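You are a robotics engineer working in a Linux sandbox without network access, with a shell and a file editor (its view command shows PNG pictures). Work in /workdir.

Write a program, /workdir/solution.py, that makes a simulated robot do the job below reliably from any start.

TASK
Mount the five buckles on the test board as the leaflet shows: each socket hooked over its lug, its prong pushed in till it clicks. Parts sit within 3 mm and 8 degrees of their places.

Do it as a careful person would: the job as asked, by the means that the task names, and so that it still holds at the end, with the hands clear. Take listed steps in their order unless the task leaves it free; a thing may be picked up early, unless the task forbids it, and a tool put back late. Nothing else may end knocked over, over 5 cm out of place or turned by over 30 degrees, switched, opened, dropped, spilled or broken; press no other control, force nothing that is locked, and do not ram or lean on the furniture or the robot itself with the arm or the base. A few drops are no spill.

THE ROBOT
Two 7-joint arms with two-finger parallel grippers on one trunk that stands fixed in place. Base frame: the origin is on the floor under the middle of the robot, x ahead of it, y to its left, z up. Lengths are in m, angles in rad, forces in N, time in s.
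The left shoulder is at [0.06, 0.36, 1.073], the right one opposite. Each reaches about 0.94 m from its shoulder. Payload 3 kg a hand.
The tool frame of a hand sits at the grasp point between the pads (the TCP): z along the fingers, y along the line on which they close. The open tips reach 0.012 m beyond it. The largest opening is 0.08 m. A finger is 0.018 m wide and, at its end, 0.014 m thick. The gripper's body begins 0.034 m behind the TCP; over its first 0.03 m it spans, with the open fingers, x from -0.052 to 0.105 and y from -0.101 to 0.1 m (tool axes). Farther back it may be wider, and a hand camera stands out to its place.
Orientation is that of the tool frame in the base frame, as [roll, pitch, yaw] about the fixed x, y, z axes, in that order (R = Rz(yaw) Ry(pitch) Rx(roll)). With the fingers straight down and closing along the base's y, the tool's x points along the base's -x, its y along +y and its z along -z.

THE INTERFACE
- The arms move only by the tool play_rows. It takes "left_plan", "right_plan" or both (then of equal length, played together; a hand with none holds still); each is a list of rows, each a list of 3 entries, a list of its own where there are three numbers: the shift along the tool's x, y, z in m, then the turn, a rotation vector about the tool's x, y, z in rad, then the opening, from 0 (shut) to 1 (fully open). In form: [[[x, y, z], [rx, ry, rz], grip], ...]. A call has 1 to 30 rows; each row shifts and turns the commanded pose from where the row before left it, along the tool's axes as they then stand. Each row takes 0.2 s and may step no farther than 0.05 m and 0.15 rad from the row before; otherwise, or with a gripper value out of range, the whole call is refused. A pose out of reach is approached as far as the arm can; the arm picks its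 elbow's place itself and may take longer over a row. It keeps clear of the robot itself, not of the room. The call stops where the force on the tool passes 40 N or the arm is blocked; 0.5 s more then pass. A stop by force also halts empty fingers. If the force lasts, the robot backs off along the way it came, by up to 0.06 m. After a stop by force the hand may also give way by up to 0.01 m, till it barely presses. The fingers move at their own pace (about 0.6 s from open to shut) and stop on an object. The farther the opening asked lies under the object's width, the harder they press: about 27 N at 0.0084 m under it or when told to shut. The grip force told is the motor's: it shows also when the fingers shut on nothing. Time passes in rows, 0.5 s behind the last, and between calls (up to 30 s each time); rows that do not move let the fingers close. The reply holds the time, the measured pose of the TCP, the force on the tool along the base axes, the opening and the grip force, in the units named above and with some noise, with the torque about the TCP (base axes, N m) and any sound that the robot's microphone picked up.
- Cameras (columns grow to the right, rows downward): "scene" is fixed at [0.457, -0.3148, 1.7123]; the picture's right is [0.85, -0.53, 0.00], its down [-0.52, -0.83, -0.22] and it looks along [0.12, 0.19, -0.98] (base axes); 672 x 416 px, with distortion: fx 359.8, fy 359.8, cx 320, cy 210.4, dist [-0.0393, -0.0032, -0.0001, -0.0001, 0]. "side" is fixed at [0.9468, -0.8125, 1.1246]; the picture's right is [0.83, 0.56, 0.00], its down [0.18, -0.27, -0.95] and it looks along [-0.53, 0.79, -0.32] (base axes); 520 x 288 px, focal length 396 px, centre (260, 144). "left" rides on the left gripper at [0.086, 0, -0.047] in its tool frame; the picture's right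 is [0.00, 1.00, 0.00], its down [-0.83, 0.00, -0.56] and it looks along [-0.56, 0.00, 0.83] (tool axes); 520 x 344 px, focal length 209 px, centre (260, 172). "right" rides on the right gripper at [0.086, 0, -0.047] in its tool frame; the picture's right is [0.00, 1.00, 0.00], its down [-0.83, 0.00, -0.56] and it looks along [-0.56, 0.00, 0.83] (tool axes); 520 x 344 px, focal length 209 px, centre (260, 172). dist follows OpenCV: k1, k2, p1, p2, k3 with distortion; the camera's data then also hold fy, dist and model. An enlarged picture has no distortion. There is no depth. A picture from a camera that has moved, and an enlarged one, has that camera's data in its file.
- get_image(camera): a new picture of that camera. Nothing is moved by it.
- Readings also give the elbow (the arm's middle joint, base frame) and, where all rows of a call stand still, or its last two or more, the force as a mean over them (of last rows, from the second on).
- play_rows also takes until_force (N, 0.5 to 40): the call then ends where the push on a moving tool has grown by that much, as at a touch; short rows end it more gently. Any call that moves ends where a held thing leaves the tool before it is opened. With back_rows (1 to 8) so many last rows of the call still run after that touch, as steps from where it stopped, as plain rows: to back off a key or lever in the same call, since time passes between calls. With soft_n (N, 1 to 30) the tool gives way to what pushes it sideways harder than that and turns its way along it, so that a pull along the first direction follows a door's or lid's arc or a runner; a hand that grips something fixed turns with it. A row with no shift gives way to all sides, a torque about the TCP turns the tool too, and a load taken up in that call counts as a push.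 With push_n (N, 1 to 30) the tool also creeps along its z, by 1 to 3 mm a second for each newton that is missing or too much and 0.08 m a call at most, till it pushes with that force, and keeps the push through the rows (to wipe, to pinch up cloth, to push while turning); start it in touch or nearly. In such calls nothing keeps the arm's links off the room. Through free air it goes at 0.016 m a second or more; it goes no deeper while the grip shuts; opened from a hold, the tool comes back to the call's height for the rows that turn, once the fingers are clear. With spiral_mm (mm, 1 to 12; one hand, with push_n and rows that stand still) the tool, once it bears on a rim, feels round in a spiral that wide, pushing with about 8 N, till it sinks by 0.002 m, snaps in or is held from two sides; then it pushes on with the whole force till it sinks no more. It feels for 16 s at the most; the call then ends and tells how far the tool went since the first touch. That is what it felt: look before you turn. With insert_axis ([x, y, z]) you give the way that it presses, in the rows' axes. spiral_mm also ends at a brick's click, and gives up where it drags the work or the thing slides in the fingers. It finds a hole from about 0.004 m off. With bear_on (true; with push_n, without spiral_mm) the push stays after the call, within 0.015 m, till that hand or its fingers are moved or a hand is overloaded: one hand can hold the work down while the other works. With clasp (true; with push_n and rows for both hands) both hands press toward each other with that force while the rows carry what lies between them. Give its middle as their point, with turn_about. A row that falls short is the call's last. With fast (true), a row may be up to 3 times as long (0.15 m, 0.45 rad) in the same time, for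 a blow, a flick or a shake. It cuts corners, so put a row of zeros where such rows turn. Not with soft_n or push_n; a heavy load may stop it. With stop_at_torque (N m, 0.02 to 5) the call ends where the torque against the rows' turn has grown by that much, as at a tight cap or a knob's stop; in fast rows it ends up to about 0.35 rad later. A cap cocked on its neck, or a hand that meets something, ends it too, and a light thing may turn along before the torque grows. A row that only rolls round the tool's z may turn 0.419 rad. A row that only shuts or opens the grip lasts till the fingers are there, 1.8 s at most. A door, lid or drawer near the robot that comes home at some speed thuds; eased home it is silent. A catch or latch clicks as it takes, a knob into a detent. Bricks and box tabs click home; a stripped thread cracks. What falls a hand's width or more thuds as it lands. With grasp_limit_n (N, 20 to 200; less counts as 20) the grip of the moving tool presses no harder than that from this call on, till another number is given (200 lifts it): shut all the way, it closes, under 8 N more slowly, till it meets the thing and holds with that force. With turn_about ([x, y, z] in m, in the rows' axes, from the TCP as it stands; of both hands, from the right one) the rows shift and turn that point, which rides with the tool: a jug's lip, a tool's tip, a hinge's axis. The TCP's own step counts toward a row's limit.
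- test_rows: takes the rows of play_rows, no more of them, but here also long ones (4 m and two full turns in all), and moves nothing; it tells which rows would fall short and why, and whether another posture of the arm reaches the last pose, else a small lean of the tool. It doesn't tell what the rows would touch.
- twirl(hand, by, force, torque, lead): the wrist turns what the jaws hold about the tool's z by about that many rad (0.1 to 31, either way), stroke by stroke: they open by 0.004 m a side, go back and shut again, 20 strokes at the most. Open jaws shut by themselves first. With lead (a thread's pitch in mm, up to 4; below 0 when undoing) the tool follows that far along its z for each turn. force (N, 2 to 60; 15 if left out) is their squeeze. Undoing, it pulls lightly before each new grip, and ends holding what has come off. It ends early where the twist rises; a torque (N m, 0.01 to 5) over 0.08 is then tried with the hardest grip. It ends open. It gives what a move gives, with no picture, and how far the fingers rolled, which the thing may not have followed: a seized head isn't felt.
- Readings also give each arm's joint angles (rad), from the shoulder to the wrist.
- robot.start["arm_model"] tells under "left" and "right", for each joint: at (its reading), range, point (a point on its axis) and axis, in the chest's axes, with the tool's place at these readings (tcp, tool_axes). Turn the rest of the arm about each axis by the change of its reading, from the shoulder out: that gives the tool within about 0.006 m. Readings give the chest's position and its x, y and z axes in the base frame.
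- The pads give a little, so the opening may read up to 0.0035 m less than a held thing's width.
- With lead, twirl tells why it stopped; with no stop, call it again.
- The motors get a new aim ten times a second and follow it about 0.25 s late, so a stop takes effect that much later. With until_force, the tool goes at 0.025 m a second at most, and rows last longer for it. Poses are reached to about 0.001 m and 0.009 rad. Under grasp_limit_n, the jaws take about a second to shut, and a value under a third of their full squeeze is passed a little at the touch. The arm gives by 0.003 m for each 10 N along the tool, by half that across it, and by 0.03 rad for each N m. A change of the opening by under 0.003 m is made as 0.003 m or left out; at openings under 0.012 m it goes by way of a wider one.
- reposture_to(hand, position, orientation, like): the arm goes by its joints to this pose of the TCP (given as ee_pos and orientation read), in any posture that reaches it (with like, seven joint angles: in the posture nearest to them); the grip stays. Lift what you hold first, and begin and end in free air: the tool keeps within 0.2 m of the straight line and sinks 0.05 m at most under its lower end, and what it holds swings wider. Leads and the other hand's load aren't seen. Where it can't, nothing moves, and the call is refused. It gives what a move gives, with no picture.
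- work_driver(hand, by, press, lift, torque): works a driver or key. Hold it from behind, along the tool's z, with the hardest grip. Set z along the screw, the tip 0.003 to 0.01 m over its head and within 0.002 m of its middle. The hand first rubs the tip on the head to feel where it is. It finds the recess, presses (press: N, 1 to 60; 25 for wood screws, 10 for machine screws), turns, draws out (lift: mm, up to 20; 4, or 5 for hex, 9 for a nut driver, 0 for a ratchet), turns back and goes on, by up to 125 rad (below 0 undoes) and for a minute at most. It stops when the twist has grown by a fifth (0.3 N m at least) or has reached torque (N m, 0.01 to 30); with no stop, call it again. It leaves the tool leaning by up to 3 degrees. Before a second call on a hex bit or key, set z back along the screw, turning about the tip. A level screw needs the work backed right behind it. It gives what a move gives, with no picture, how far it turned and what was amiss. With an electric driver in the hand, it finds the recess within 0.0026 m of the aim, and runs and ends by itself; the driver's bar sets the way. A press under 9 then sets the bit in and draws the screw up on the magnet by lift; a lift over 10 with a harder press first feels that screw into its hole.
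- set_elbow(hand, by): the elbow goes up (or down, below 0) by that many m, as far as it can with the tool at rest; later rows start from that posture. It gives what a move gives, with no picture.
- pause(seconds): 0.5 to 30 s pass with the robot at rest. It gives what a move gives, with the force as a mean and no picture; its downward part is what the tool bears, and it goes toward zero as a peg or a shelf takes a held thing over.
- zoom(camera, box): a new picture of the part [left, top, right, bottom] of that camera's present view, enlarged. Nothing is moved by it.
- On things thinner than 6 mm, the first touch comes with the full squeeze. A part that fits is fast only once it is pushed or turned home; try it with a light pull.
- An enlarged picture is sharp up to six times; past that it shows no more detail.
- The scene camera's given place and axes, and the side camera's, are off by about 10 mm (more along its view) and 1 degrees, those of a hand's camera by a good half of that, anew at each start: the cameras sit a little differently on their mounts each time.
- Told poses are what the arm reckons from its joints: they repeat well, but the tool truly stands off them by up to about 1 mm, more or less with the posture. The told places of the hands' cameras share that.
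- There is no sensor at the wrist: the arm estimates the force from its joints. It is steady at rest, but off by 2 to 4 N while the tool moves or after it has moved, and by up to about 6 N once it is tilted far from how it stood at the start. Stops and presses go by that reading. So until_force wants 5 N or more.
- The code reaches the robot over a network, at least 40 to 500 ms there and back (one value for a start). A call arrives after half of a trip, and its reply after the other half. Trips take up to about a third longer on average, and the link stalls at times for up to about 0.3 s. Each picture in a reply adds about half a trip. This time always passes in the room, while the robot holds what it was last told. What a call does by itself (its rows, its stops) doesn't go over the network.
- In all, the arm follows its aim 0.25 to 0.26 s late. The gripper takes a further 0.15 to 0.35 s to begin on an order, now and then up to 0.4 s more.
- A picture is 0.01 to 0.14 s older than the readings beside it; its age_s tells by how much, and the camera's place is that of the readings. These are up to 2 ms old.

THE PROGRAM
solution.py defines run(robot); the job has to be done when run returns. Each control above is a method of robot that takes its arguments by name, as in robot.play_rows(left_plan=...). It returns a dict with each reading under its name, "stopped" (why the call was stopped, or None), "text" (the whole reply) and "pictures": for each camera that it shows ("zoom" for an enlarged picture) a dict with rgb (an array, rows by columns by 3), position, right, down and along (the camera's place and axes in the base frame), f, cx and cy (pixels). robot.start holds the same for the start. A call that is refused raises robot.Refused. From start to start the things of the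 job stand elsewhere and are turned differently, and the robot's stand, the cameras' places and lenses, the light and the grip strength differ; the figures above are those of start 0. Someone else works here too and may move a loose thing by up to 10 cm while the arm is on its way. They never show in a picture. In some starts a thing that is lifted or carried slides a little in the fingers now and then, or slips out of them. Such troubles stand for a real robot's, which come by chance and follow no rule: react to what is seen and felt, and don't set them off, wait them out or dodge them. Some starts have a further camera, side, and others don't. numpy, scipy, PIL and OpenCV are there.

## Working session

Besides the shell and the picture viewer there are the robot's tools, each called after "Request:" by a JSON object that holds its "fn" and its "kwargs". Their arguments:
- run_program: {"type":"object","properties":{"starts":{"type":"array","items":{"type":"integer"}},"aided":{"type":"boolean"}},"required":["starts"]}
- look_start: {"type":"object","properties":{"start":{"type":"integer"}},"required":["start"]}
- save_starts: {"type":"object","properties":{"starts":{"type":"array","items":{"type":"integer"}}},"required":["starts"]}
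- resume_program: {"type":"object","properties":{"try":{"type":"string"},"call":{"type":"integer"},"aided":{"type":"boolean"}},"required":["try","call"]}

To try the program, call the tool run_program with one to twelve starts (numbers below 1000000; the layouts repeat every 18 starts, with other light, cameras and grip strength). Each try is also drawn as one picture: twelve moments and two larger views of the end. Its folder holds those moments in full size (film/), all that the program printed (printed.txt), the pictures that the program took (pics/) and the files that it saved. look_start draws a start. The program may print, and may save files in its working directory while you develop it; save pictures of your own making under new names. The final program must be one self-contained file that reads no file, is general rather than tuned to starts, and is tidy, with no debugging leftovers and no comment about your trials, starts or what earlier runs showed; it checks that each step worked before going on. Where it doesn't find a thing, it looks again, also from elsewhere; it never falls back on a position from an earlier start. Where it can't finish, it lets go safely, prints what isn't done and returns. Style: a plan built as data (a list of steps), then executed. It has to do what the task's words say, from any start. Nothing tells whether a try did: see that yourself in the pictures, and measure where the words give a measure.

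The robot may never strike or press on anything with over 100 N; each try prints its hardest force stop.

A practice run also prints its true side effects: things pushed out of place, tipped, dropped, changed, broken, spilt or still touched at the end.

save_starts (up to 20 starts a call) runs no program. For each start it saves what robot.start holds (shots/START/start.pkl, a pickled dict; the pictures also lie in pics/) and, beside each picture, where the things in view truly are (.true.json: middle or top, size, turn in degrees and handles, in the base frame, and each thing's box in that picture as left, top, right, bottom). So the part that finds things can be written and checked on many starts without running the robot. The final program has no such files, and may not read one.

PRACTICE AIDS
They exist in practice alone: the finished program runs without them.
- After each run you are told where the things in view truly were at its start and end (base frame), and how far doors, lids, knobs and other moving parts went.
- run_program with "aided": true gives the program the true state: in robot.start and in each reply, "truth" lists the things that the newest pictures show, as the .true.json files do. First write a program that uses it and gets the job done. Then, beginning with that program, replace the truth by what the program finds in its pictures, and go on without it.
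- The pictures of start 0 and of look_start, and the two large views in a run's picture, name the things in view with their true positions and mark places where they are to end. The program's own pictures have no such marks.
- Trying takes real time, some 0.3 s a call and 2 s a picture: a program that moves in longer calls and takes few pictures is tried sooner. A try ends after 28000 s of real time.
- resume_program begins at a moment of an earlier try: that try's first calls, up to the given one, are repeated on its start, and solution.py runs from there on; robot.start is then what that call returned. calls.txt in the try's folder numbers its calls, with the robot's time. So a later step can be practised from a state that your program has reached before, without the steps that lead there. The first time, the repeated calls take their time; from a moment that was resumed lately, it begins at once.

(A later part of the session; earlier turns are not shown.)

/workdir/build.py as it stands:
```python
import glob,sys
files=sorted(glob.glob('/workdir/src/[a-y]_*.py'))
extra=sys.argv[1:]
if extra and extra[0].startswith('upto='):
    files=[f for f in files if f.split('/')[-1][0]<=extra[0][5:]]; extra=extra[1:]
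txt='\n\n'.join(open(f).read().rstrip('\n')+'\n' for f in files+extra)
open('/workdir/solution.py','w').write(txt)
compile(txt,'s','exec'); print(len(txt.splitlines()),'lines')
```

```bash
cd /workdir && cat x/debug.py x/drops.py ev.py summ.py
```

```text
import pickle,time,traceback
np.set_printoptions(precision=3,suppress=True,linewidth=200)
def show(T): return np.r_[T[:3,3]*1e3,turn_of(T)/DEG].round(1).tolist()
_D=dict(n=0,t=0,bench=None,calls=0); _log=open('log.txt','w')
def L(*a): print('%6.1f #%d'%(_D['t'],_D['calls']),*a,file=_log,flush=True)
def dump(view,items,tag,zoom=1):
    if _D['n']>1200: return 0
    im=cv2.resize((255*(view.rgb.clip(0,255)/255)**.75).astype(np.uint8),None,fx=zoom,fy=zoom,interpolation=cv2.INTER_CUBIC)
    for k,(shape,pose) in enumerate(items):
        q=view.project(carried(pose,shape.points)); ok=view.shows(q)&shape.visible_from(carried(inverse(pose),view.camera[:3,3]))
        for p in q[ok]: cv2.circle(im,tuple(np.round((p+.5)*zoom-.5).astype(int).tolist()),0,[(0,255,255),(255,0,255),(255,255,255)][k%3],-1)
    _D['n']+=1; cv2.putText(im,'%d %s'%(_D['n'],tag),(5,20),0,.6,(255,255,0),2)
    cv2.imwrite('ov_%03d.jpg'%_D['n'],im[...,::-1]); return _D['n']
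def inb(p): return show(inverse(_D['bench'].board)@p)
def name_of(shape): return next((p.name for p in PARTS if p.shape is shape),'buckle')
def wrap(owner,name,after=None,before=None):
    f=owner[name] if isinstance(owner,dict) else getattr(owner,name)
    def g(*a,**k):
        if before: before(*a,**k)
        t=time.time(); r=f(*a,**k); _D['dt']=time.time()-t
        if after: after(r,*a,**k)
        return r
    if isinstance(owner,dict): owner[name]=g
    else: setattr(owner,name,g)
G=globals(); _keep=[]
def keep(tag,view,shape,guess,r): 
    if r.support<.75 and _D['n']<500:
        d=dict(view.__dict__); d['rgb']=d['rgb'].astype(np.uint8); pickle.dump((tag,d,name_of(shape),guess,r.pose,r.support,_D['n']),open('fit%03d.pkl'%_D['n'],'wb'))
def _read(r,arm,reply):
    _D['t']=reply.get('time',0); arm.q=np.array(reply[arm.side+'_joint angles']); arm.elb=np.array(reply[arm.side+'_elbow'])
    if reply.get('heard'): L('   HEARD',reply['heard'])
    if reply.get('stopped') and 'as much as was asked' not in reply['stopped']: L('   STOP',reply['stopped'][:200])
wrap(Arm,'read',_read)
wrap(Bench,'__init__',lambda r,b,robot:_D.update(bench=b))
wrap(Bench,'calibrate',lambda r,b:L('cal',b.arm.side,show(b.board),'fix',show(b.arm.fix),'frame',show(b.arm.frame)))
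wrap(G,'calibrate',lambda r,v:L('cal support',r and round(float(r[2]),2)))
_in=[0]
def _any(r,shape,view,spot,rest=None): _in[0]=0; L('  anyhow',name_of(shape),inb(r.pose),'%.2f'%r.support,'ov',dump(view,[(shape,r.pose)],name_of(shape)+' %.2f'%r.support)); keep('any',view,shape,spot,r)
wrap(G,'fit_anyhow',_any,lambda *a:_in.__setitem__(0,1))
def _ly(r,shape,view,guess,*a):
    if not _in[0]: L('  lying',name_of(shape),'moved',show(inverse(guess)@r.pose),'at',inb(r.pose),'%.2f'%r.support,'ov',dump(view,[(shape,r.pose)],name_of(shape)+' %.2f'%r.support)); keep('lying',view,shape,guess,r)
wrap(G,'fit_lying',_ly)
def _h(r,shape,view,tool,held): L('  held',name_of(shape),show(inverse(tool@held)@r.pose),'%.2f'%r.support,'ov',dump(view,[(shape,r.pose)],'held %.2f'%r.support)); keep('held',view,shape,(tool,held),r)
wrap(G,'fit_held',_h)
def _cl(r,c,board,views,kit):
    _D['maps']=_D.get('maps',0)+1
    if _D['maps']<25: pickle.dump(dict(board=board,views=[dict(v.__dict__,rgb=v.rgb.astype(np.uint8)) for v in views],kit=kit,places={p.name:q for p,q in _D['bench'].places.items()}),open('map%d.pkl'%_D['maps'],'wb'))
wrap(Clutter,'__init__',_cl)
wrap(Bench,'survey',lambda r,b:L('survey missing',[p.name for p in PARTS if p not in b.places]),lambda b:L('SURVEY'))
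def _ap(tag):
    def f(r,bench,part,pose,mounting=None,spare=0):
        if not spare and not _D.get('quiet'): L(' ',tag,part.name,r and (r.arm.side,'hold',show(r.hold@inverse(tool_at((0,0,0)))),'jaws %.0f'%(r.jaws*1e3),'slack %.0f'%(r.arm.slack(pose@r.hold)*1e3),r.goal is not None and show(inverse(pose)@r.goal)),'%.1fs'%_D['dt'])
    return f
wrap(G,'choose_grip',_ap('GRIP')); wrap(G,'choose_slide',_ap('SLIDE'))
wrap(Arm,'lower',lambda r,arm,t,step,force:L('   lower left %.1f'%(r*1e3),'off',((arm.pose-t)[:2,3]@_D['bench'].board[:2,:2]*1e3).round(1),'F',arm.force,bool(arm.stopped)))
wrap(Arm,'set_jaws',lambda r,arm,o:L('   jaws %.1f -> %.1f'%(o*1e3,arm.opening*1e3)))
def _fo(r,arm,poses,**k):
    if _D.get('press'): L('   press',inb(arm.pose)[:3],(arm.force@_D['bench'].board[:3,:3]).round(1))
wrap(Arm,'follow',_fo)
wrap(G,'press_home',lambda *a:_D.update(press=0),lambda arm,*a:(_D.update(press=1),_fo(0,arm,0)))
def _tr(arm,st):
    if _D['bench'] is not None and _D['bench'].clutter is not None and len(st)==5: L('   route',arm.side,[tuple(np.round(inb(s)[:3]).astype(int).tolist()) for s in st[:4]])
def swivel(arm):
    w=carried(arm.told,(0,0,-WRIST_BACK))-arm.shoulder; n=np.cross([0,0,1],w); n/=np.linalg.norm(n); return (arm.elb-arm.shoulder)@n
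def _tr2(r,arm,st): L('      Q',arm.side[0],arm.q,'elbow',arm.elb,'aside %.3f'%swivel(arm),'twist %.0f'%(arm.twist(arm.pose)/DEG),'slack %.3f'%arm.slack(arm.pose),'err %.1f %.1f'%(apart(arm.pose,st[-1])[0]*1e3,apart(arm.pose,st[-1])[1]/DEG))
_travel=Arm.travel
def _travel2(arm,st):
    _tr(arm,st)
    try: _travel(arm,st)
    finally: _tr2(0,arm,st)
Arm.travel=_travel2
_unw=Arm.unwind
def _unw2(arm):
    q=arm.q.copy(); p=arm.pose; _unw(arm)
    if abs(q[2])>ELBOW_DRIFT: L('      UNWIND',q,'->',arm.q,'moved %.1f'%(apart(p,arm.pose)[0]*1e3))
Arm.unwind=_unw2
_ns=next_step
def next_step(b,t):
    _D['quiet']=1; s=_ns(b,t); _D['quiet']=0; L('STEP',s and (s.part.name,s.task,t[s])); return s
_print=print
def print(*a,**k):
    if 'file' not in k: L('PRINT',*a)
    if 'file' in k or 'Not done' in a[0] and 'holds' in a[0]: _print(*a,**k)
class Counting:
    def __init__(s,r): s.r=r
    def __getattr__(s,n):
        v=getattr(s.r,n)
        if n in('start','Refused'): return v
        def f(**k):
            _D['calls']+=1; r=v(**k)
            if _D.get('gf') is None and max(r.get('right_gripper_force',0),r.get('left_gripper_force',0))>5: _D['gf']=1; L('gripforce',r.get('right_gripper_force'),r.get('left_gripper_force'))
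            return r
        return f
_run=run
def run(robot):
    try: _run(Counting(robot))
    except Exception: L(traceback.format_exc()); raise
_carry=carry; TRIES=14; ROUNDS=1; _dropped=Counter(); _rng=np.random.default_rng(int(time.time()*1e3)%100000)
def carry(bench,part,held,pose):
    if _D.get('fetch'): return _carry(bench,part,held,pose)
    if _dropped[part]>=2 or _rng.random()<0.2: 
        _dropped[part]=9; return _carry(bench,part,held,pose)
    _dropped[part]+=1; arm=bench.arm
    bench.places.pop(part,None)
    goal=raised(pose@inverse(held),CARRY_HEIGHT)
    arm.move(raised(arm.pose,goal[2,3]-arm.pose[2,3]),10*MM)
    poses=between(arm.pose,goal,3*MM,.02)
    mids=np.array([carried(p@held,part.shape.middle) for p in poses]); loc=carried(inverse(bench.board),mids)
    edge=np.max(abs(loc[:,:2])-np.multiply(BOARD_HALF,MM),1)
    low=mids.copy(); others=[carried(q,p.shape.middle) for p,q in bench.places.items()]+[carried(bench.board,c.mean(0)) for c in LUGS]
    near=np.array([min(np.linalg.norm((m-o)[:2]) for o in others) for m in mids])
    kind='thing' if near.min()<.03 and _rng.random()<.6 else 'edge'
    c=np.flatnonzero(near<.03) if kind=='thing' else np.flatnonzero((edge>-.002)&(edge<.02))
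    k=_rng.choice(c) if len(c) and _rng.random()<.75 else _rng.integers(len(poses))
    arm.travel([poses[k]]); arm.set_jaws(arm.opening+12*MM)
    L('DROP',part.name,kind,(loc[k]*1e3).round()); arm.move(raised(arm.pose,.05),10*MM)
    dump(arm.look(),[],'dropped '+part.name)
    raise Trouble('dropped on purpose')
def _st(r,bench,part,pose): L('  STROKE',part.name,r and (inb(pose@r.hold)[:3],round((heading_of(pose@r.hold)-yaw_of(bench.board))/DEG),r.jaws),'%.0fs'%_D['dt'],'at',inb(pose))
wrap(G,'choose_pinch',_st)
wrap(Bench,'find_askew',lambda r,b,part,d:L('  ASKEW',part.name,part in b.places and inb(b.places[part])))
_fetch=fetch
def fetch(b,p):
    _D['fetch']=1
    try: _fetch(b,p); dump(b.arm.look(),[],'fetched '+p.name)
    finally: _D['fetch']=0
PLAN=[s._replace(action=fetch) if s.action is _fetch else s for s in PLAN]
import sys,glob,re
for f in sorted(glob.glob(f'runs/{sys.argv[1]}*/log.txt')):
    print(f[5:-8]); last=None; n=0
    for l in open(f):
        m=re.search(r'(DROP|STROKE|ASKEW|STOP|SLIDE|PRINT|Traceback)(.*)',l)
        if not m or 'on purpose' in l or 'Not done' in l: continue
        t=m.group(2); 
        if m.group(1)=='PRINT': t=t.split(',')[0]+':'+t.split(':')[-1]
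        if m.group(1)=='STROKE': t=t.split(' at ')[0]
        if m.group(1)=='SLIDE': t=re.sub(r"\('.*'slack \d+',",'',t)
        t=re.sub(r'(\d)\.\d+',r'\1',t).replace(', ',',')
        n+=1
        if n<int(sys.argv[2] if len(sys.argv)>2 else 45): print('  ',l.split()[0].split('.')[0],m.group(1),t[:100])
    print('   end',l.split()[0],n)
import sys,glob,re,ast
for d in sorted(sum((glob.glob(f'/workdir/runs/{a}*') for a in sys.argv[1:]),[]),key=lambda p:(p.split('_')[0],int(p.split('start')[-1]))):
    L=open(d+'/log.txt').read().splitlines(); notes=[]; sups=[]; snaps=[]; lug=[]; step=''; prev=None; gf=''
    for l in L:
        t=l[:13].split('#')[0].strip()
        if 'STEP' in l: step=l
        if 'gripforce' in l: gf=max(map(float,l.split()[-2:]))
        if 'PRINT' in l or 'STOP' in l or 'Error' in l or ('HEARD' in l and 'snap' not in l): notes.append(l[:150])
        if 'SLIDE' in l: notes.append(l[:42])
        m=re.search(r'held (\w+ \w+) (\[.*?\]) ([\d.]+) ov (\d+)',l)
        if m:
            v=ast.literal_eval(m[2]); sups.append(float(m[3]))
            if max(map(abs,v))>2.5 or float(m[3])<.6: notes.append(l[:110])
        m=re.search(r'lying (.*?) moved (\[.*?\]) at \[.*?\] ([\d.]+) ov (\d+)',l)
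        if m:
            v=ast.literal_eval(m[2]); sups.append(float(m[3]))
            if max(map(abs,v))>3.5 or float(m[3])<.68: notes.append(l[:140])
        if 'press' in l:
            f=ast.literal_eval('['+re.sub(r'\s+',',',l.split('[')[-1].strip(' ]').strip())+']')
            if prev=='snap': snaps.append(round(-f[1]))
        if 'lower left' in l and 'hook' in step: lug.append(l.split('left')[1].split()[0])
        if 'survey missing' in l and '[]' not in l: notes.append(l)
        prev='snap' if 'HEARD snap' in l else None
    print(d.split('/')[-1],'t',L[-1][:7],'grip',gf,'minsup %.2f'%min(sups or [0]),'snaps',snaps,'lower',' '.join(lug))
    for n in notes: print('    ',n)
```

```bash
cd /workdir && cp -r src src_v4 && python3 build.py x/debug.py x/drops.py && df -h /workdir | tail -1 && du -sh runs
```

```text
1809 lines
/dev/vda        252G   16G   66G  19% /
14G	runs
```

Request:
{"fn": "run_program", "kwargs": {"starts": [6,14,16]}}

```text
start 6: the program ran to its end; ended at 1419 s after 1042 calls; force stops 0; side effects: none; picture: runs/036_start6/film.png
truly, at the start (base frame, m): buckle socket middle [0.308, -0.125, 0.726], turned -51.0 degrees; buckle socket middle [0.385, -0.164, 0.726], turned -65.0 degrees; buckle socket middle [0.491, 0.04, 0.726], turned -59.0 degrees; buckle socket middle [0.437, -0.242, 0.726], turned -67.0 degrees; buckle socket middle [0.411, 0.002, 0.727], turned -75.0 degrees; buckle prong middle [0.532, -0.343, 0.726], turned -34.0 degrees; buckle prong middle [0.51, -0.278, 0.726], turned -36.0 degrees; buckle prong middle [0.608, -0.384, 0.726], turned -34.0 degrees; buckle prong middle [0.768, -0.257, 0.726], turned -40.0 degrees; buckle prong middle [0.713, -0.34, 0.727], turned -41.0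 degrees; leaflet middle [0.749, 0.05, 0.853], turned -41.0 degrees; test board middle [0.58, -0.148, 0.736], turned -45.0 degrees; bearing block middle [0.711, -0.499, 0.743], turned -39.0 degrees; bearing block middle [0.757, -0.453, 0.743], turned -31.0 degrees; tumbler barrel middle [0.838, -0.414, 0.769], turned 135.0 degrees; bearing block middle [0.753, -0.541, 0.743], turned -54.0 degrees
truly, at the end (base frame, m): buckle socket middle [0.52, -0.027, 0.742], turned -44.0 degrees; buckle socket middle [0.556, -0.065, 0.742], turned 135.0 degrees; buckle socket middle [0.595, -0.107, 0.742], turned 135.0 degrees; buckle socket middle [0.639, -0.153, 0.742], turned -45.0 degrees; buckle socket middle [0.687, -0.205, 0.743], turned -45.0 degrees; buckle prong middle [0.507, -0.04, 0.742], turned 136.0 degrees; buckle prong middle [0.542, -0.078, 0.742], turned -45.0 degrees; buckle prong middle [0.582, -0.12, 0.742], turned -45.0 degrees; buckle prong middle [0.626, -0.167, 0.742], turned -45.0 degrees; buckle prong middle [0.674, -0.218, 0.743], turned -45.0 degrees; door lever middle [0.538, 0.483, 1.021], turned to -0.0 degrees (shut 0.0, open 40.0); door middle [0.334, 0.687, 0.999], turned to 0.0 degrees (shut 0.0, open 100.0)
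truly, parts that move: door lever turns from 0 (shut) to 40 (open) degrees: -0 at the start, -0 to -0 on the way, -0 at the end; door turns from 0 (shut) to 100 (open) degrees: 0 at the start, 0 to 0 on the way, 0 at the end

start 14: the program ran to its end; ended at 2237 s after 1466 calls; force stops 0; side effects: none; picture: runs/036_start14/film.png
truly, at the start (base frame, m): buckle socket middle [0.421, -0.1, 0.726], turned -28.0 degrees; buckle socket middle [0.505, -0.173, 0.726], turned -48.0 degrees; buckle socket middle [0.563, 0.076, 0.726], turned -20.0 degrees; buckle socket middle [0.489, -0.241, 0.726], turned -47.0 degrees; buckle socket middle [0.456, -0.017, 0.727], turned -52.0 degrees; buckle prong middle [0.618, -0.331, 0.726], turned -70.0 degrees; buckle prong middle [0.547, -0.283, 0.726], turned -13.0 degrees; buckle prong middle [0.707, -0.396, 0.726], turned -45.0 degrees; buckle prong middle [0.87, -0.267, 0.726], turned -35.0 degrees; buckle prong middle [0.814, -0.336, 0.727], turned -37.0 degrees; test board middle [0.651, -0.148, 0.736], turned -45.0 degrees; door lever middle [0.609, 0.483, 1.021], turned to -0.0 degrees (shut 0.0, open 40.0); bearing block middle [0.781, -0.499, 0.743], turned -39.0 degrees; leaflet middle [0.902, -0.046, 0.853], turned -41.0 degrees; bearing block middle [0.827, -0.453, 0.743], turned -31.0 degrees
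truly, at the end (base frame, m): buckle socket middle [0.59, -0.026, 0.742], turned 134.0 degrees; buckle socket middle [0.627, -0.065, 0.742], turned -45.0 degrees; buckle socket middle [0.666, -0.106, 0.742], turned -45.0 degrees; buckle socket middle [0.709, -0.153, 0.742], turned -45.0 degrees; buckle socket middle [0.757, -0.205, 0.743], turned -45.0 degrees; buckle prong middle [0.577, -0.039, 0.742], turned 134.0 degrees; buckle prong middle [0.613, -0.078, 0.742], turned 135.0 degrees; buckle prong middle [0.653, -0.12, 0.742], turned -45.0 degrees; buckle prong middle [0.696, -0.166, 0.742], turned -45.0 degrees; buckle prong middle [0.744, -0.218, 0.743], turned -45.0 degrees; door lever middle [0.609, 0.483, 1.021], turned to -0.0 degrees (shut 0.0, open 40.0); door middle [0.404, 0.687, 0.999], turned to 0.0 degrees (shut 0.0, open 100.0)
truly, parts that move: door lever turns from 0 (shut) to 40 (open) degrees: -0 at the start, -0 to -0 on the way, -0 at the end; door turns from 0 (shut) to 100 (open) degrees: 0 at the start, 0 to 0 on the way, 0 at the end

start 16: the program ran to its end; ended at 1961 s after 1334 calls; force stops 0; side effects: none; picture: runs/036_start16/film.png
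truly, at the start (base frame, m): buckle socket middle [0.286, -0.022, 0.726], turned -47.0 degrees; buckle socket middle [0.336, -0.079, 0.726], turned -53.0 degrees; buckle socket middle [0.447, 0.083, 0.726], turned -41.0 degrees; buckle socket middle [0.445, -0.151, 0.726], turned -58.0 degrees; buckle socket middle [0.381, 0.05, 0.727], turned -28.0 degrees; buckle prong middle [0.556, -0.265, 0.726], turned -71.0 degrees; buckle prong middle [0.516, -0.22, 0.726], turned -49.0 degrees; buckle prong middle [0.617, -0.35, 0.726], turned -38.0 degrees; buckle prong middle [0.822, -0.159, 0.726], turned -75.0 degrees; buckle prong middle [0.74, -0.271, 0.727], turned -84.0 degrees; leaflet middle [0.722, 0.117, 0.853], turned -49.0 degrees; door lever middle [0.538, 0.554, 1.021], turned to -0.0 degrees (shut 0.0, open 40.0); test board middle [0.58, -0.078, 0.736], turned -45.0 degrees; bearing block middle [0.711, -0.428, 0.743], turned -39.0 degrees; bearing block middle [0.757, -0.382, 0.743], turned -31.0 degrees
truly, at the end (base frame, m): buckle socket middle [0.52, 0.044, 0.742], turned -46.0 degrees; buckle socket middle [0.556, 0.005, 0.742], turned -45.0 degrees; buckle socket middle [0.596, -0.036, 0.742], turned -45.0 degrees; buckle socket middle [0.639, -0.082, 0.742], turned -45.0 degrees; buckle socket middle [0.687, -0.136, 0.743], turned -43.0 degrees; buckle prong middle [0.507, 0.031, 0.742], turned -46.0 degrees; buckle prong middle [0.543, -0.008, 0.742], turned -45.0 degrees; buckle prong middle [0.583, -0.049, 0.742], turned -45.0 degrees; buckle prong middle [0.625, -0.096, 0.742], turned 135.0 degrees; buckle prong middle [0.675, -0.149, 0.743], turned -43.0 degrees; door lever middle [0.538, 0.554, 1.021], turned to -0.0 degrees (shut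 0.0, open 40.0); door middle [0.334, 0.758, 0.999], turned to 0.0 degrees (shut 0.0, open 100.0)
truly, parts that move: door lever turns from 0 (shut) to 40 (open) degrees: -0 at the start, -0 to -0 on the way, -0 at the end; door turns from 0 (shut) to 100 (open) degrees: 0 at the start, 0 to 0 on the way, 0 at the end
```

```bash
cd /workdir && python3 ev.py 036 70
```

```text
036_start14
   89 DROP  green socket thing [-91.  61.  38.]
   147 DROP  green socket thing [-67.  53.  38.]
   213 ASKEW  green socket [-70,50,11,-0,-0,1]
   213 STROKE  green socket ([-71,70,15],0,np.float64(0)) 0s
   331 DROP  yellow socket thing [-77.  24.  38.]
   387 DROP  yellow socket thing [-76.  42.  38.]
   446 DROP  red socket edge [-153.  -17.   37.]
   513 PRINT  red socket: the red socket is not where it was
   569 STROKE  red socket ([-206,-7,-0],150,np.float64(0)) 0s
   656 DROP  red socket thing [-128.   32.   37.]
   696 SLIDE  red socket  [-11,2,0,0,-0,0]) 0s
   785 DROP  black socket thing [51. 21. 39.]
   839 DROP  black socket thing [99. 29. 39.]
   898 STROKE  black socket ([86,25,15],0,np.float64(0)) 0s
   1004 DROP  blue socket edge [ -47. -177.   38.]
   1049 PRINT  blue socket: the blue socket is not where it was
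   1082 STROKE  blue socket ([-60,-123,-0],0,np.float64(0)) 0s
   1159 DROP  blue socket edge [45. 38. 38.]
   1212 DROP  green prong edge [136. -99.  37.]
   1270 ASKEW  green prong [139,-95,-5,0,-0,-6]
   1270 STROKE  green prong ([138,-106,-0],0,np.float64(0)) 0s
   1384 DROP  yellow prong edge [-36. -82.  38.]
   1443 ASKEW  yellow prong [13,-114,-2,83,59,-83]
   1443 STROKE  yellow prong ([10,-118,-0],165,np.float64(0)) 0s
   1541 DROP  yellow prong edge [-76. -22.  38.]
   1622 DROP  red prong edge [ -5. -88.  37.]
   1672 DROP  red prong edge [-68. -93.  38.]
   1706 STROKE  red prong ([-68,-141,-0],75,np.float64(0)) 0s
   1811 DROP  black prong edge [174. -29.  39.]
   1879 ASKEW  black prong [187,-32,-5,-0,0,32]
   1879 STROKE  black prong ([189,-25,-0],105,np.float64(0)) 0s
   1978 DROP  black prong edge [116. -41.  39.]
   2059 DROP  blue prong edge [174.  37.  37.]
   2116 ASKEW  blue prong [167,33,-5,0,0,-2]
   2116 STROKE  blue prong ([170,33,-0],-90,np.float64(0)) 0s
   end 2236.6 35
036_start16
   82 DROP  green socket edge [-172.   23.   38.]
   138 DROP  green socket edge [-163.   17.   38.]
   177 STROKE  green socket ([-202,3,-0],135,np.float64(0)) 0s
   286 DROP  yellow socket thing [-77.  40.  38.]
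   340 DROP  yellow socket edge [-77.  36.  38.]
   376 STROKE  yellow socket ([-68,21,15],150,np.float64(0)) 0s
   523 DROP  black socket thing [96. 31. 39.]
   574 DROP  black socket thing [111.  30.  39.]
   611 STROKE  black socket ([105,23,15],0,np.float64(0)) 0s
   710 DROP  blue socket edge [-13. -82.  38.]
   768 ASKEW  blue socket [-9,-118,-5,0,-0,-0]
   768 STROKE  blue socket ([-9,-96,-0],180,np.float64(0)) 0s
   859 DROP  blue socket thing [45. 24. 38.]
   940 DROP  green prong edge [ 85. -86.  38.]
   985 SLIDE  green prong None 0s
   985 PRINT  green prong: the green prong cannot be got at
   1026 STROKE  green prong ([87,-107,-0],0,np.float64(0)) 0s
   1096 DROP  green prong edge [-16. -20.  38.]
   1172 DROP  yellow prong edge [  2. -95.  37.]
   1210 PRINT  yellow prong: the yellow prong is not where it was
   1243 STROKE  yellow prong ([2,-101,-0],0,np.float64(0)) 0s
   1339 DROP  red prong edge [ 16. -94.  38.]
   1439 DROP  black prong edge [158. -34.  39.]
   1487 DROP  black prong edge [122. -40.  39.]
   1520 STROKE  black prong ([122,-44,15],90,np.float64(0)) 0s
   1619 DROP  blue prong thing [98. 10. 38.]
   1654 SLIDE  blue prong None 0s
   1654 PRINT  blue prong: the blue prong cannot be got at
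   1683 STROKE  blue prong ([77,-22,15],-15,np.float64(0)) 0s
   1695 PRINT  blue prong: the jaws missed the blue prong
   1747 ASKEW  blue prong [72,9,20,-13,89,13]
   1747 STROKE  blue prong ([78,13,17],90,np.float64(0)) 0s
   1831 DROP  blue prong edge [ 35. -40.  38.]
   1861 STROKE  blue prong ([34,-40,15],-75,np.float64(0)) 0s
   end 1960.5 34
036_start6
   76 DROP  green socket thing [-119.   58.   38.]
   131 ASKEW  green socket [-120,69,38,-88,20,-20]
   131 STROKE  green socket ([-117,77,15],-15,np.float64(0)) 0s
   211 DROP  green socket edge [-17. -21.  38.]
   248 STROKE  green socket ([-19,-17,15],45,np.float64(0)) 0s
   352 DROP  yellow socket edge [-111.  -93.   38.]
   451 STOP  stopped in row 5 (right hand): the held thing left the tool; the commanded pose is now the measured
   455 DROP  black socket edge [-11.  17.  38.]
   558 DROP  green prong edge [ 59. -71.  38.]
   603 DROP  green prong edge [ 30. -54.  37.]
   632 STROKE  green prong ([28,-51,15],-90,np.float64(0)) 0s
   723 DROP  yellow prong edge [-10. -88.  38.]
   774 ASKEW  yellow prong [2,-91,-5,-0,-0,46]
   774 STROKE  yellow prong ([10,-102,-0],15,np.float64(0)) 0s
   852 ASKEW  yellow prong [-72,-14,14,24,87,-24]
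   852 STROKE  yellow prong ([-68,-18,15],60,np.float64(0)) 0s
   932 DROP  yellow prong edge [-76. -22.  38.]
   1003 DROP  red prong edge [-27. -84.  38.]
   1048 DROP  red prong edge [-73. -88.  37.]
   1076 STROKE  red prong ([-29,-121,-0],-90,np.float64(0)) 0s
   1169 DROP  black prong edge [178. -41.  39.]
   1263 DROP  blue prong edge [ 68. -21.  38.]
   1304 DROP  blue prong edge [ 66. -21.  38.]
   1331 STROKE  blue prong ([65,-37,15],0,np.float64(0)) 0s
   end 1419.3 24
```

View /workdir/runs/036_start16/film.png

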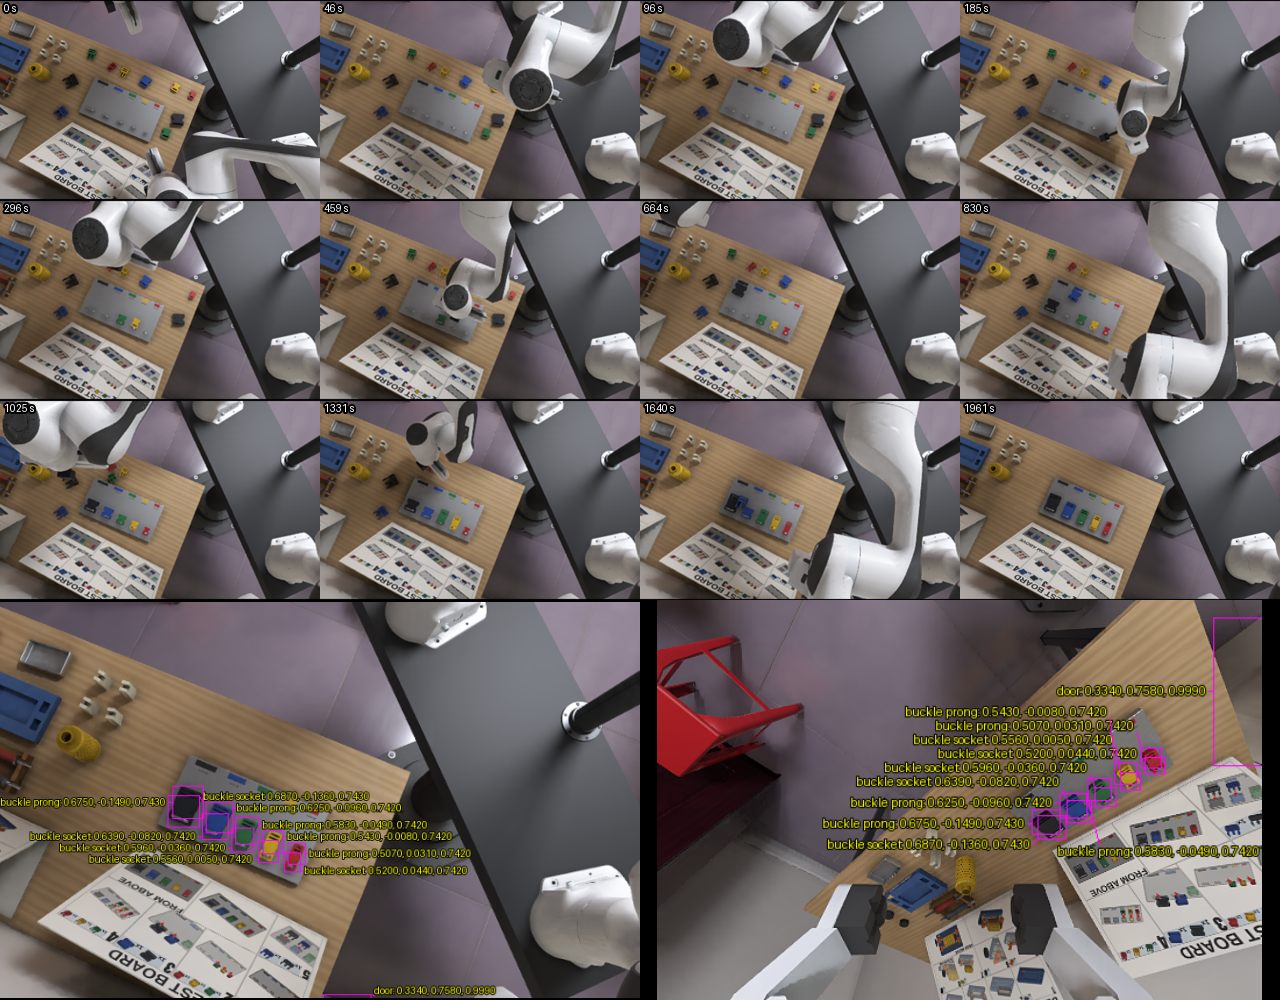

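```bash
cd /workdir && python3 build.py x/debug.py
```

```text
1777 lines
```

Request:
{"fn": "run_program", "kwargs": {"starts": [25,21,27,46,18,35]}}

```text
start 25: the program ran to its end; ended at 505 s after 364 calls; force stops 0; side effects: none; picture: runs/037_start25/film.png
truly, at the start (base frame, m): buckle socket middle [0.362, 0.038, 0.726], turned -18.0 degrees; buckle socket middle [0.411, -0.083, 0.726], turned -77.0 degrees; buckle socket middle [0.493, 0.173, 0.726], turned -32.0 degrees; buckle socket middle [0.483, -0.152, 0.726], turned -56.0 degrees; buckle socket middle [0.442, 0.118, 0.727], turned -42.0 degrees; buckle prong middle [0.595, -0.226, 0.726], turned -77.0 degrees; buckle prong middle [0.547, -0.18, 0.726], turned -29.0 degrees; buckle prong middle [0.634, -0.301, 0.726], turned -55.0 degrees; buckle prong middle [0.831, -0.214, 0.726], turned -25.0 degrees; buckle prong middle [0.759, -0.256, 0.727], turned -52.0 degrees; leaflet middle [0.744, 0.148, 0.853], turned -41.0 degrees; bearing block middle [0.746, -0.392, 0.743], turned -39.0 degrees; bearing block middle [0.792, -0.346, 0.743], turned -31.0 degrees; test board middle [0.615, -0.042, 0.736], turned -45.0 degrees; bearing block middle [0.788, -0.435, 0.743], turned -54.0 degrees; light switch rocker middle [0.802, 0.307, 1.193], turned to 7.0 degrees (shut -7.0, open 7.0)
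truly, at the end (base frame, m): buckle socket middle [0.555, 0.079, 0.742], turned -45.0 degrees; buckle socket middle [0.591, 0.041, 0.742], turned -46.0 degrees; buckle socket middle [0.631, 0.0, 0.742], turned -45.0 degrees; buckle socket middle [0.674, -0.047, 0.742], turned -45.0 degrees; buckle socket middle [0.723, -0.099, 0.743], turned -45.0 degrees; buckle prong middle [0.542, 0.066, 0.742], turned -45.0 degrees; buckle prong middle [0.578, 0.028, 0.742], turned -46.0 degrees; buckle prong middle [0.618, -0.014, 0.742], turned -45.0 degrees; buckle prong middle [0.661, -0.06, 0.742], turned -45.0 degrees; buckle prong middle [0.709, -0.112, 0.743], turned -45.0 degrees; door lever middle [0.573, 0.589, 1.021], turned to -0.0 degrees (shut 0.0, open 40.0); light switch rocker middle [0.802, 0.307, 1.193], turned to 7.0 degrees (shut -7.0, open 7.0)
truly, parts that move: light switch rocker turns from -7 (shut) to 7 (open) degrees: 7 at the start, 7 to 7 on the way, 7 at the end; door lever turns from 0 (shut) to 40 (open) degrees: -0 at the start, -0 to -0 on the way, -0 at the end

start 21: the program ran to its end; ended at 587 s after 336 calls; force stops 0; side effects: none; picture: runs/037_start21/film.png
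truly, at the start (base frame, m): buckle socket middle [0.331, 0.019, 0.726], turned -48.0 degrees; buckle socket middle [0.442, -0.087, 0.726], turned -84.0 degrees; buckle socket middle [0.488, 0.145, 0.726], turned -53.0 degrees; buckle socket middle [0.483, -0.158, 0.726], turned -40.0 degrees; buckle socket middle [0.426, 0.058, 0.727], turned -40.0 degrees; buckle prong middle [0.57, -0.244, 0.726], turned -46.0 degrees; buckle prong middle [0.539, -0.211, 0.726], turned -46.0 degrees; buckle prong middle [0.688, -0.318, 0.726], turned -24.0 degrees; buckle prong middle [0.86, -0.122, 0.726], turned -72.0 degrees; buckle prong middle [0.776, -0.234, 0.727], turned -70.0 degrees; leaflet middle [0.744, 0.156, 0.853], turned -49.0 degrees; light switch rocker middle [0.802, 0.307, 1.193], turned to 7.0 degrees (shut -7.0, open 7.0); test board middle [0.615, -0.042, 0.736], turned -45.0 degrees; door lever middle [0.573, 0.589, 1.021], turned to -0.0 degrees (shut 0.0, open 40.0); bearing block middle [0.746, -0.392, 0.743], turned -39.0 degrees; bearing block middle [0.792, -0.346, 0.743], turned -31.0 degrees
truly, at the end (base frame, m): buckle socket middle [0.555, 0.079, 0.742], turned -46.0 degrees; buckle socket middle [0.592, 0.041, 0.742], turned -45.0 degrees; buckle socket middle [0.631, -0.001, 0.742], turned -44.0 degrees; buckle socket middle [0.674, -0.047, 0.742], turned -45.0 degrees; buckle socket middle [0.723, -0.099, 0.743], turned -45.0 degrees; buckle prong middle [0.542, 0.066, 0.742], turned -46.0 degrees; buckle prong middle [0.578, 0.028, 0.742], turned -45.0 degrees; buckle prong middle [0.618, -0.014, 0.742], turned -44.0 degrees; buckle prong middle [0.661, -0.06, 0.742], turned -45.0 degrees; buckle prong middle [0.709, -0.113,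 0.743], turned -45.0 degrees; door lever middle [0.573, 0.589, 1.021], turned to -0.0 degrees (shut 0.0, open 40.0); light switch rocker middle [0.802, 0.307, 1.193], turned to 7.0 degrees (shut -7.0, open 7.0)
truly, parts that move: light switch rocker turns from -7 (shut) to 7 (open) degrees: 7 at the start, 7 to 7 on the way, 7 at the end; door lever turns from 0 (shut) to 40 (open) degrees: -0 at the start, -0 to -0 on the way, -0 at the end

start 27: the program ran to its end; ended at 607 s after 410 calls; force stops 0; side effects: none; picture: runs/037_start27/film.png
truly, at the start (base frame, m): buckle socket middle [0.441, 0.011, 0.726], turned -30.0 degrees; buckle socket middle [0.506, -0.01, 0.726], turned -55.0 degrees; buckle socket middle [0.669, 0.243, 0.726], turned -66.0 degrees; buckle socket middle [0.552, -0.091, 0.726], turned -49.0 degrees; buckle socket middle [0.529, 0.139, 0.727], turned -36.0 degrees; buckle prong middle [0.68, -0.15, 0.726], turned -32.0 degrees; buckle prong middle [0.623, -0.12, 0.726], turned -48.0 degrees; buckle prong middle [0.751, -0.233, 0.726], turned -61.0 degrees; buckle prong middle [0.902, -0.107, 0.726], turned -48.0 degrees; buckle prong middle [0.909, -0.195, 0.727], turned -47.0 degrees; test board middle [0.721, -0.007, 0.736], turned -45.0 degrees; bearing block middle [0.852, -0.357, 0.743], turned -39.0 degrees
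truly, at the end (base frame, m): buckle socket middle [0.66, 0.114, 0.742], turned -45.0 degrees; buckle socket middle [0.697, 0.077, 0.742], turned -45.0 degrees; buckle socket middle [0.736, 0.035, 0.742], turned -45.0 degrees; buckle socket middle [0.78, -0.012, 0.742], turned -45.0 degrees; buckle socket middle [0.828, -0.064, 0.743], turned -45.0 degrees; buckle prong middle [0.647, 0.101, 0.742], turned -45.0 degrees; buckle prong middle [0.684, 0.063, 0.742], turned -45.0 degrees; buckle prong middle [0.723, 0.021, 0.742], turned -45.0 degrees; buckle prong middle [0.767, -0.025, 0.742], turned -45.0 degrees; buckle prong middle [0.815, -0.077, 0.743], turned -45.0 degrees

start 46: the program ran to its end; ended at 780 s after 495 calls; force stops 0; side effects: none; picture: runs/037_start46/film.png
truly, at the start (base frame, m): buckle socket middle [0.397, 0.097, 0.726], turned -35.0 degrees; buckle socket middle [0.416, -0.036, 0.726], turned -44.0 degrees; buckle socket middle [0.591, 0.264, 0.726], turned -5.0 degrees; buckle socket middle [0.499, -0.091, 0.726], turned -33.0 degrees; buckle socket middle [0.478, 0.127, 0.727], turned -43.0 degrees; buckle prong middle [0.631, -0.198, 0.726], turned -54.0 degrees; buckle prong middle [0.553, -0.162, 0.726], turned -24.0 degrees; buckle prong middle [0.669, -0.254, 0.726], turned -29.0 degrees; buckle prong middle [0.883, -0.121, 0.726], turned -38.0 degrees; buckle prong middle [0.811, -0.21, 0.727], turned -54.0 degrees; test board middle [0.651, -0.007, 0.736], turned -45.0 degrees; door lever middle [0.609, 0.625, 1.021], turned to -0.0 degrees (shut 0.0, open 40.0); leaflet middle [0.868, 0.151, 0.853], turned -42.0 degrees
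truly, at the end (base frame, m): buckle socket middle [0.59, 0.115, 0.742], turned -45.0 degrees; buckle socket middle [0.626, 0.077, 0.742], turned -45.0 degrees; buckle socket middle [0.666, 0.035, 0.742], turned -45.0 degrees; buckle socket middle [0.709, -0.011, 0.742], turned -45.0 degrees; buckle socket middle [0.758, -0.063, 0.743], turned -45.0 degrees; buckle prong middle [0.577, 0.102, 0.742], turned -45.0 degrees; buckle prong middle [0.613, 0.064, 0.742], turned -45.0 degrees; buckle prong middle [0.653, 0.021, 0.742], turned -45.0 degrees; buckle prong middle [0.696, -0.025, 0.742], turned -45.0 degrees; buckle prong middle [0.744, -0.077, 0.743], turned -45.0 degrees; door lever middle [0.609, 0.625, 1.021], turned to -0.0 degrees (shut 0.0, open 40.0)
truly, parts that move: door lever turns from 0 (shut) to 40 (open) degrees: -0 at the start, -0 to -0 on the way, -0 at the end

start 18: the program ran to its end; ended at 534 s after 328 calls; force stops 0; side effects: none; picture: runs/037_start18/film.png
truly, at the start (base frame, m): buckle socket middle [0.389, -0.078, 0.726], turned -62.0 degrees; buckle socket middle [0.376, 0.024, 0.726], turned -51.0 degrees; buckle socket middle [0.486, 0.178, 0.726], turned -42.0 degrees; buckle socket middle [0.417, -0.171, 0.726], turned -62.0 degrees; buckle socket middle [0.413, 0.073, 0.727], turned -42.0 degrees; buckle prong middle [0.524, -0.265, 0.726], turned -64.0 degrees; buckle prong middle [0.485, -0.233, 0.726], turned -42.0 degrees; buckle prong middle [0.596, -0.322, 0.726], turned -35.0 degrees; buckle prong middle [0.775, -0.172, 0.726], turned -49.0 degrees; buckle prong middle [0.737, -0.243, 0.727], turned -57.0 degrees; leaflet middle [0.778, 0.075, 0.853], turned -37.0 degrees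; test board middle [0.58, -0.078, 0.736], turned -45.0 degrees; bearing block middle [0.711, -0.428, 0.743], turned -39.0 degrees; bearing block middle [0.757, -0.382, 0.743], turned -31.0 degrees
truly, at the end (base frame, m): buckle socket middle [0.52, 0.044, 0.742], turned -45.0 degrees; buckle socket middle [0.556, 0.006, 0.742], turned -45.0 degrees; buckle socket middle [0.596, -0.036, 0.742], turned -45.0 degrees; buckle socket middle [0.639, -0.082, 0.742], turned -45.0 degrees; buckle socket middle [0.688, -0.135, 0.743], turned -45.0 degrees; buckle prong middle [0.506, 0.03, 0.742], turned -45.0 degrees; buckle prong middle [0.542, -0.007, 0.742], turned -45.0 degrees; buckle prong middle [0.583, -0.05, 0.742], turned -45.0 degrees; buckle prong middle [0.626, -0.096, 0.742], turned -45.0 degrees; buckle prong middle [0.674, -0.148, 0.743], turned -45.0 degrees; door middle [0.334, 0.758, 0.999], turned to 0.0 degrees (shut 0.0, open 100.0)
truly, parts that move: door turns from 0 (shut) to 100 (open) degrees: 0 at the start, 0 to 0 on the way, 0 at the end

start 35: the program ran to its end; ended at 642 s after 429 calls; force stops 0; side effects: none; picture: runs/037_start35/film.png
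truly, at the start (base frame, m): buckle socket middle [0.276, 0.139, 0.726], turned 23.0 degrees; buckle socket middle [0.369, 0.165, 0.726], turned 8.0 degrees; buckle socket middle [0.294, 0.346, 0.726], turned -6.0 degrees; buckle socket middle [0.474, 0.14, 0.726], turned 20.0 degrees; buckle socket middle [0.303, 0.282, 0.727], turned -1.0 degrees; buckle prong middle [0.722, 0.171, 0.726], turned -1.0 degrees; buckle prong middle [0.577, 0.142, 0.726], turned 14.0 degrees; buckle prong middle [0.773, 0.159, 0.726], turned -3.0 degrees; buckle prong middle [0.784, 0.372, 0.726], turned -15.0 degrees; buckle prong middle [0.757, 0.257, 0.727], turned -17.0 degrees; light switch rocker middle [0.4, 0.683, 1.193], turned to 7.0 degrees (shut -7.0, open 7.0); leaflet middle [0.562, 0.562, 0.853], turned 3.0 degrees; test board middle [0.515, 0.305, 0.736], turned 0.0 degrees; door lever middle [0.039, 0.722, 1.021], turned to -0.0 degrees (shut 0.0, open 40.0); bearing block middle [0.855, 0.15, 0.743], turned 6.0 degrees; bearing block middle [0.855, 0.215, 0.743], turned 14.0 degrees
truly, at the end (base frame, m): buckle socket middle [0.387, 0.349, 0.742], turned 0.0 degrees; buckle socket middle [0.44, 0.347, 0.742], turned 0.0 degrees; buckle socket middle [0.497, 0.346, 0.742], turned 0.0 degrees; buckle socket middle [0.56, 0.343, 0.742], turned 0.0 degrees; buckle socket middle [0.631, 0.34, 0.743], turned 0.0 degrees; buckle prong middle [0.387, 0.33, 0.742], turned 0.0 degrees; buckle prong middle [0.44, 0.329, 0.742], turned 0.0 degrees; buckle prong middle [0.497, 0.327, 0.742], turned 0.0 degrees; buckle prong middle [0.56, 0.325, 0.742], turned 0.0 degrees; buckle prong middle [0.631, 0.321, 0.743], turned 0.0 degrees; light switch rocker middle [0.4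, 0.683, 1.193], turned to 7.0 degrees (shut -7.0, open 7.0); leaflet middle [0.562, 0.562, 0.853], turned 3.0 degrees; test board middle [0.515, 0.305, 0.736], turned 0.0 degrees
truly, parts that move: light switch rocker turns from -7 (shut) to 7 (open) degrees: 7 at the start, 7 to 7 on the way, 7 at the end; door lever turns from 0 (shut) to 40 (open) degrees: -0 at the start, -0 to -0 on the way, -0 at the end
```

```bash
cd /workdir && python3 summ.py 037
```

```text
037_start18 t  533.9  grip 42.0 minsup 0.72 snaps [16, 21, 15, 15, 25] lower 0.7 1.3 0.2 1.5 0.2 0.9 0.7 0.9 0.0 0.9
037_start21 t  586.9  grip 33.9 minsup 0.72 snaps [19, 18, 23, 16, 16] lower 0.5 0.8 0.0 1.0 0.0 0.9 -0.4 1.1 -0.3 0.7
      265.4 #147   held green prong [-0.3, -0.6, -3.8, -1.9, 0.2, -0.6] 0.94 ov 32
      492.4 #281   SLIDE blue prong ('right', '
037_start25 t  505.1  grip 32.4 minsup 0.70 snaps [21, 21, 12, 16, 20] lower 9.8 0.4 0.8 0.2 1.0 0.3 0.7 -0.0 0.8 -0.5 1.1
       71.1 #53 PRINT green socket, hook it over its lug: something is in the way of the fingers at the green socket
037_start27 t  607.1  grip 37.1 minsup 0.02 snaps [19, 24, 16, 21, 24] lower 0.4 1.4 0.5 1.4 0.8 0.6 -0.1 1.2 -0.2 1.4
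       89.3 #66   lying green socket moved [17.0, -6.5, 0.0, 0.0, 0.0, 15.1] at [-207.5, 111.8, -16.0, -0.0, -0.0, -6.3] 0.02 ov 16
       89.3 #66 PRINT green socket, hook it over its lug: the green socket is not where it was
      447.9 #311   SLIDE black prong ('right', 
      466.7 #321   lying black prong moved [8.6, 4.7, -0.0, -0.0, 0.0, 0.5] at [225.8, -14.0, -16.0, -0.0, 0.0, -1.8] 0.86 ov 66
      517.0 #355   SLIDE blue prong ('right', '
      538.0 #365   lying blue prong moved [-2.5, 4.1, -0.0, -0.0, -0.0, -0.1] at [208.3, 10.2, -16.0, -0.0, -0.0, -2.8] 0.94 ov 73
037_start35 t  642.4  grip 41.4 minsup 0.74 snaps [21, 22, 19, 20, 19] lower 0.1 1.0 -0.0 1.4 0.0 1.2 0.4 1.1 -0.0 0.6
       86.5 #61    STOP stopped in row 8 (left hand): the held thing left the tool; the commanded pose is now the measured one
      585.1 #390   held blue prong [-0.7, -0.1, -5.0, -1.6, -0.0, -0.2] 0.96 ov 67
037_start46 t  779.9  grip 28.9 minsup 0.74 snaps [24, 20, 14, 18, 20] lower 0.1 0.4 0.2 1.3 -0.5 1.0 -0.5 1.0 0.0 0.5
       76.2 #50 PRINT green socket, lay it where the jaws have room: row 1 steps farther than a row can; nothing moved
      124.3 #84 PRINT green socket, lay it where the jaws have room: row 1 steps farther than a row can; nothing moved
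      480.9 #305 PRINT yellow prong, lay it before its socket: the jaws missed the yellow prong
      682.5 #437   SLIDE blue prong ('right', '
      701.3 #447   lying blue prong moved [6.1, 2.1, -0.0, 0.0, -0.0, 0.0] at [228.9, 77.6, -16.0, -0.0, -0.0, 7.3] 0.96 ov 111
```

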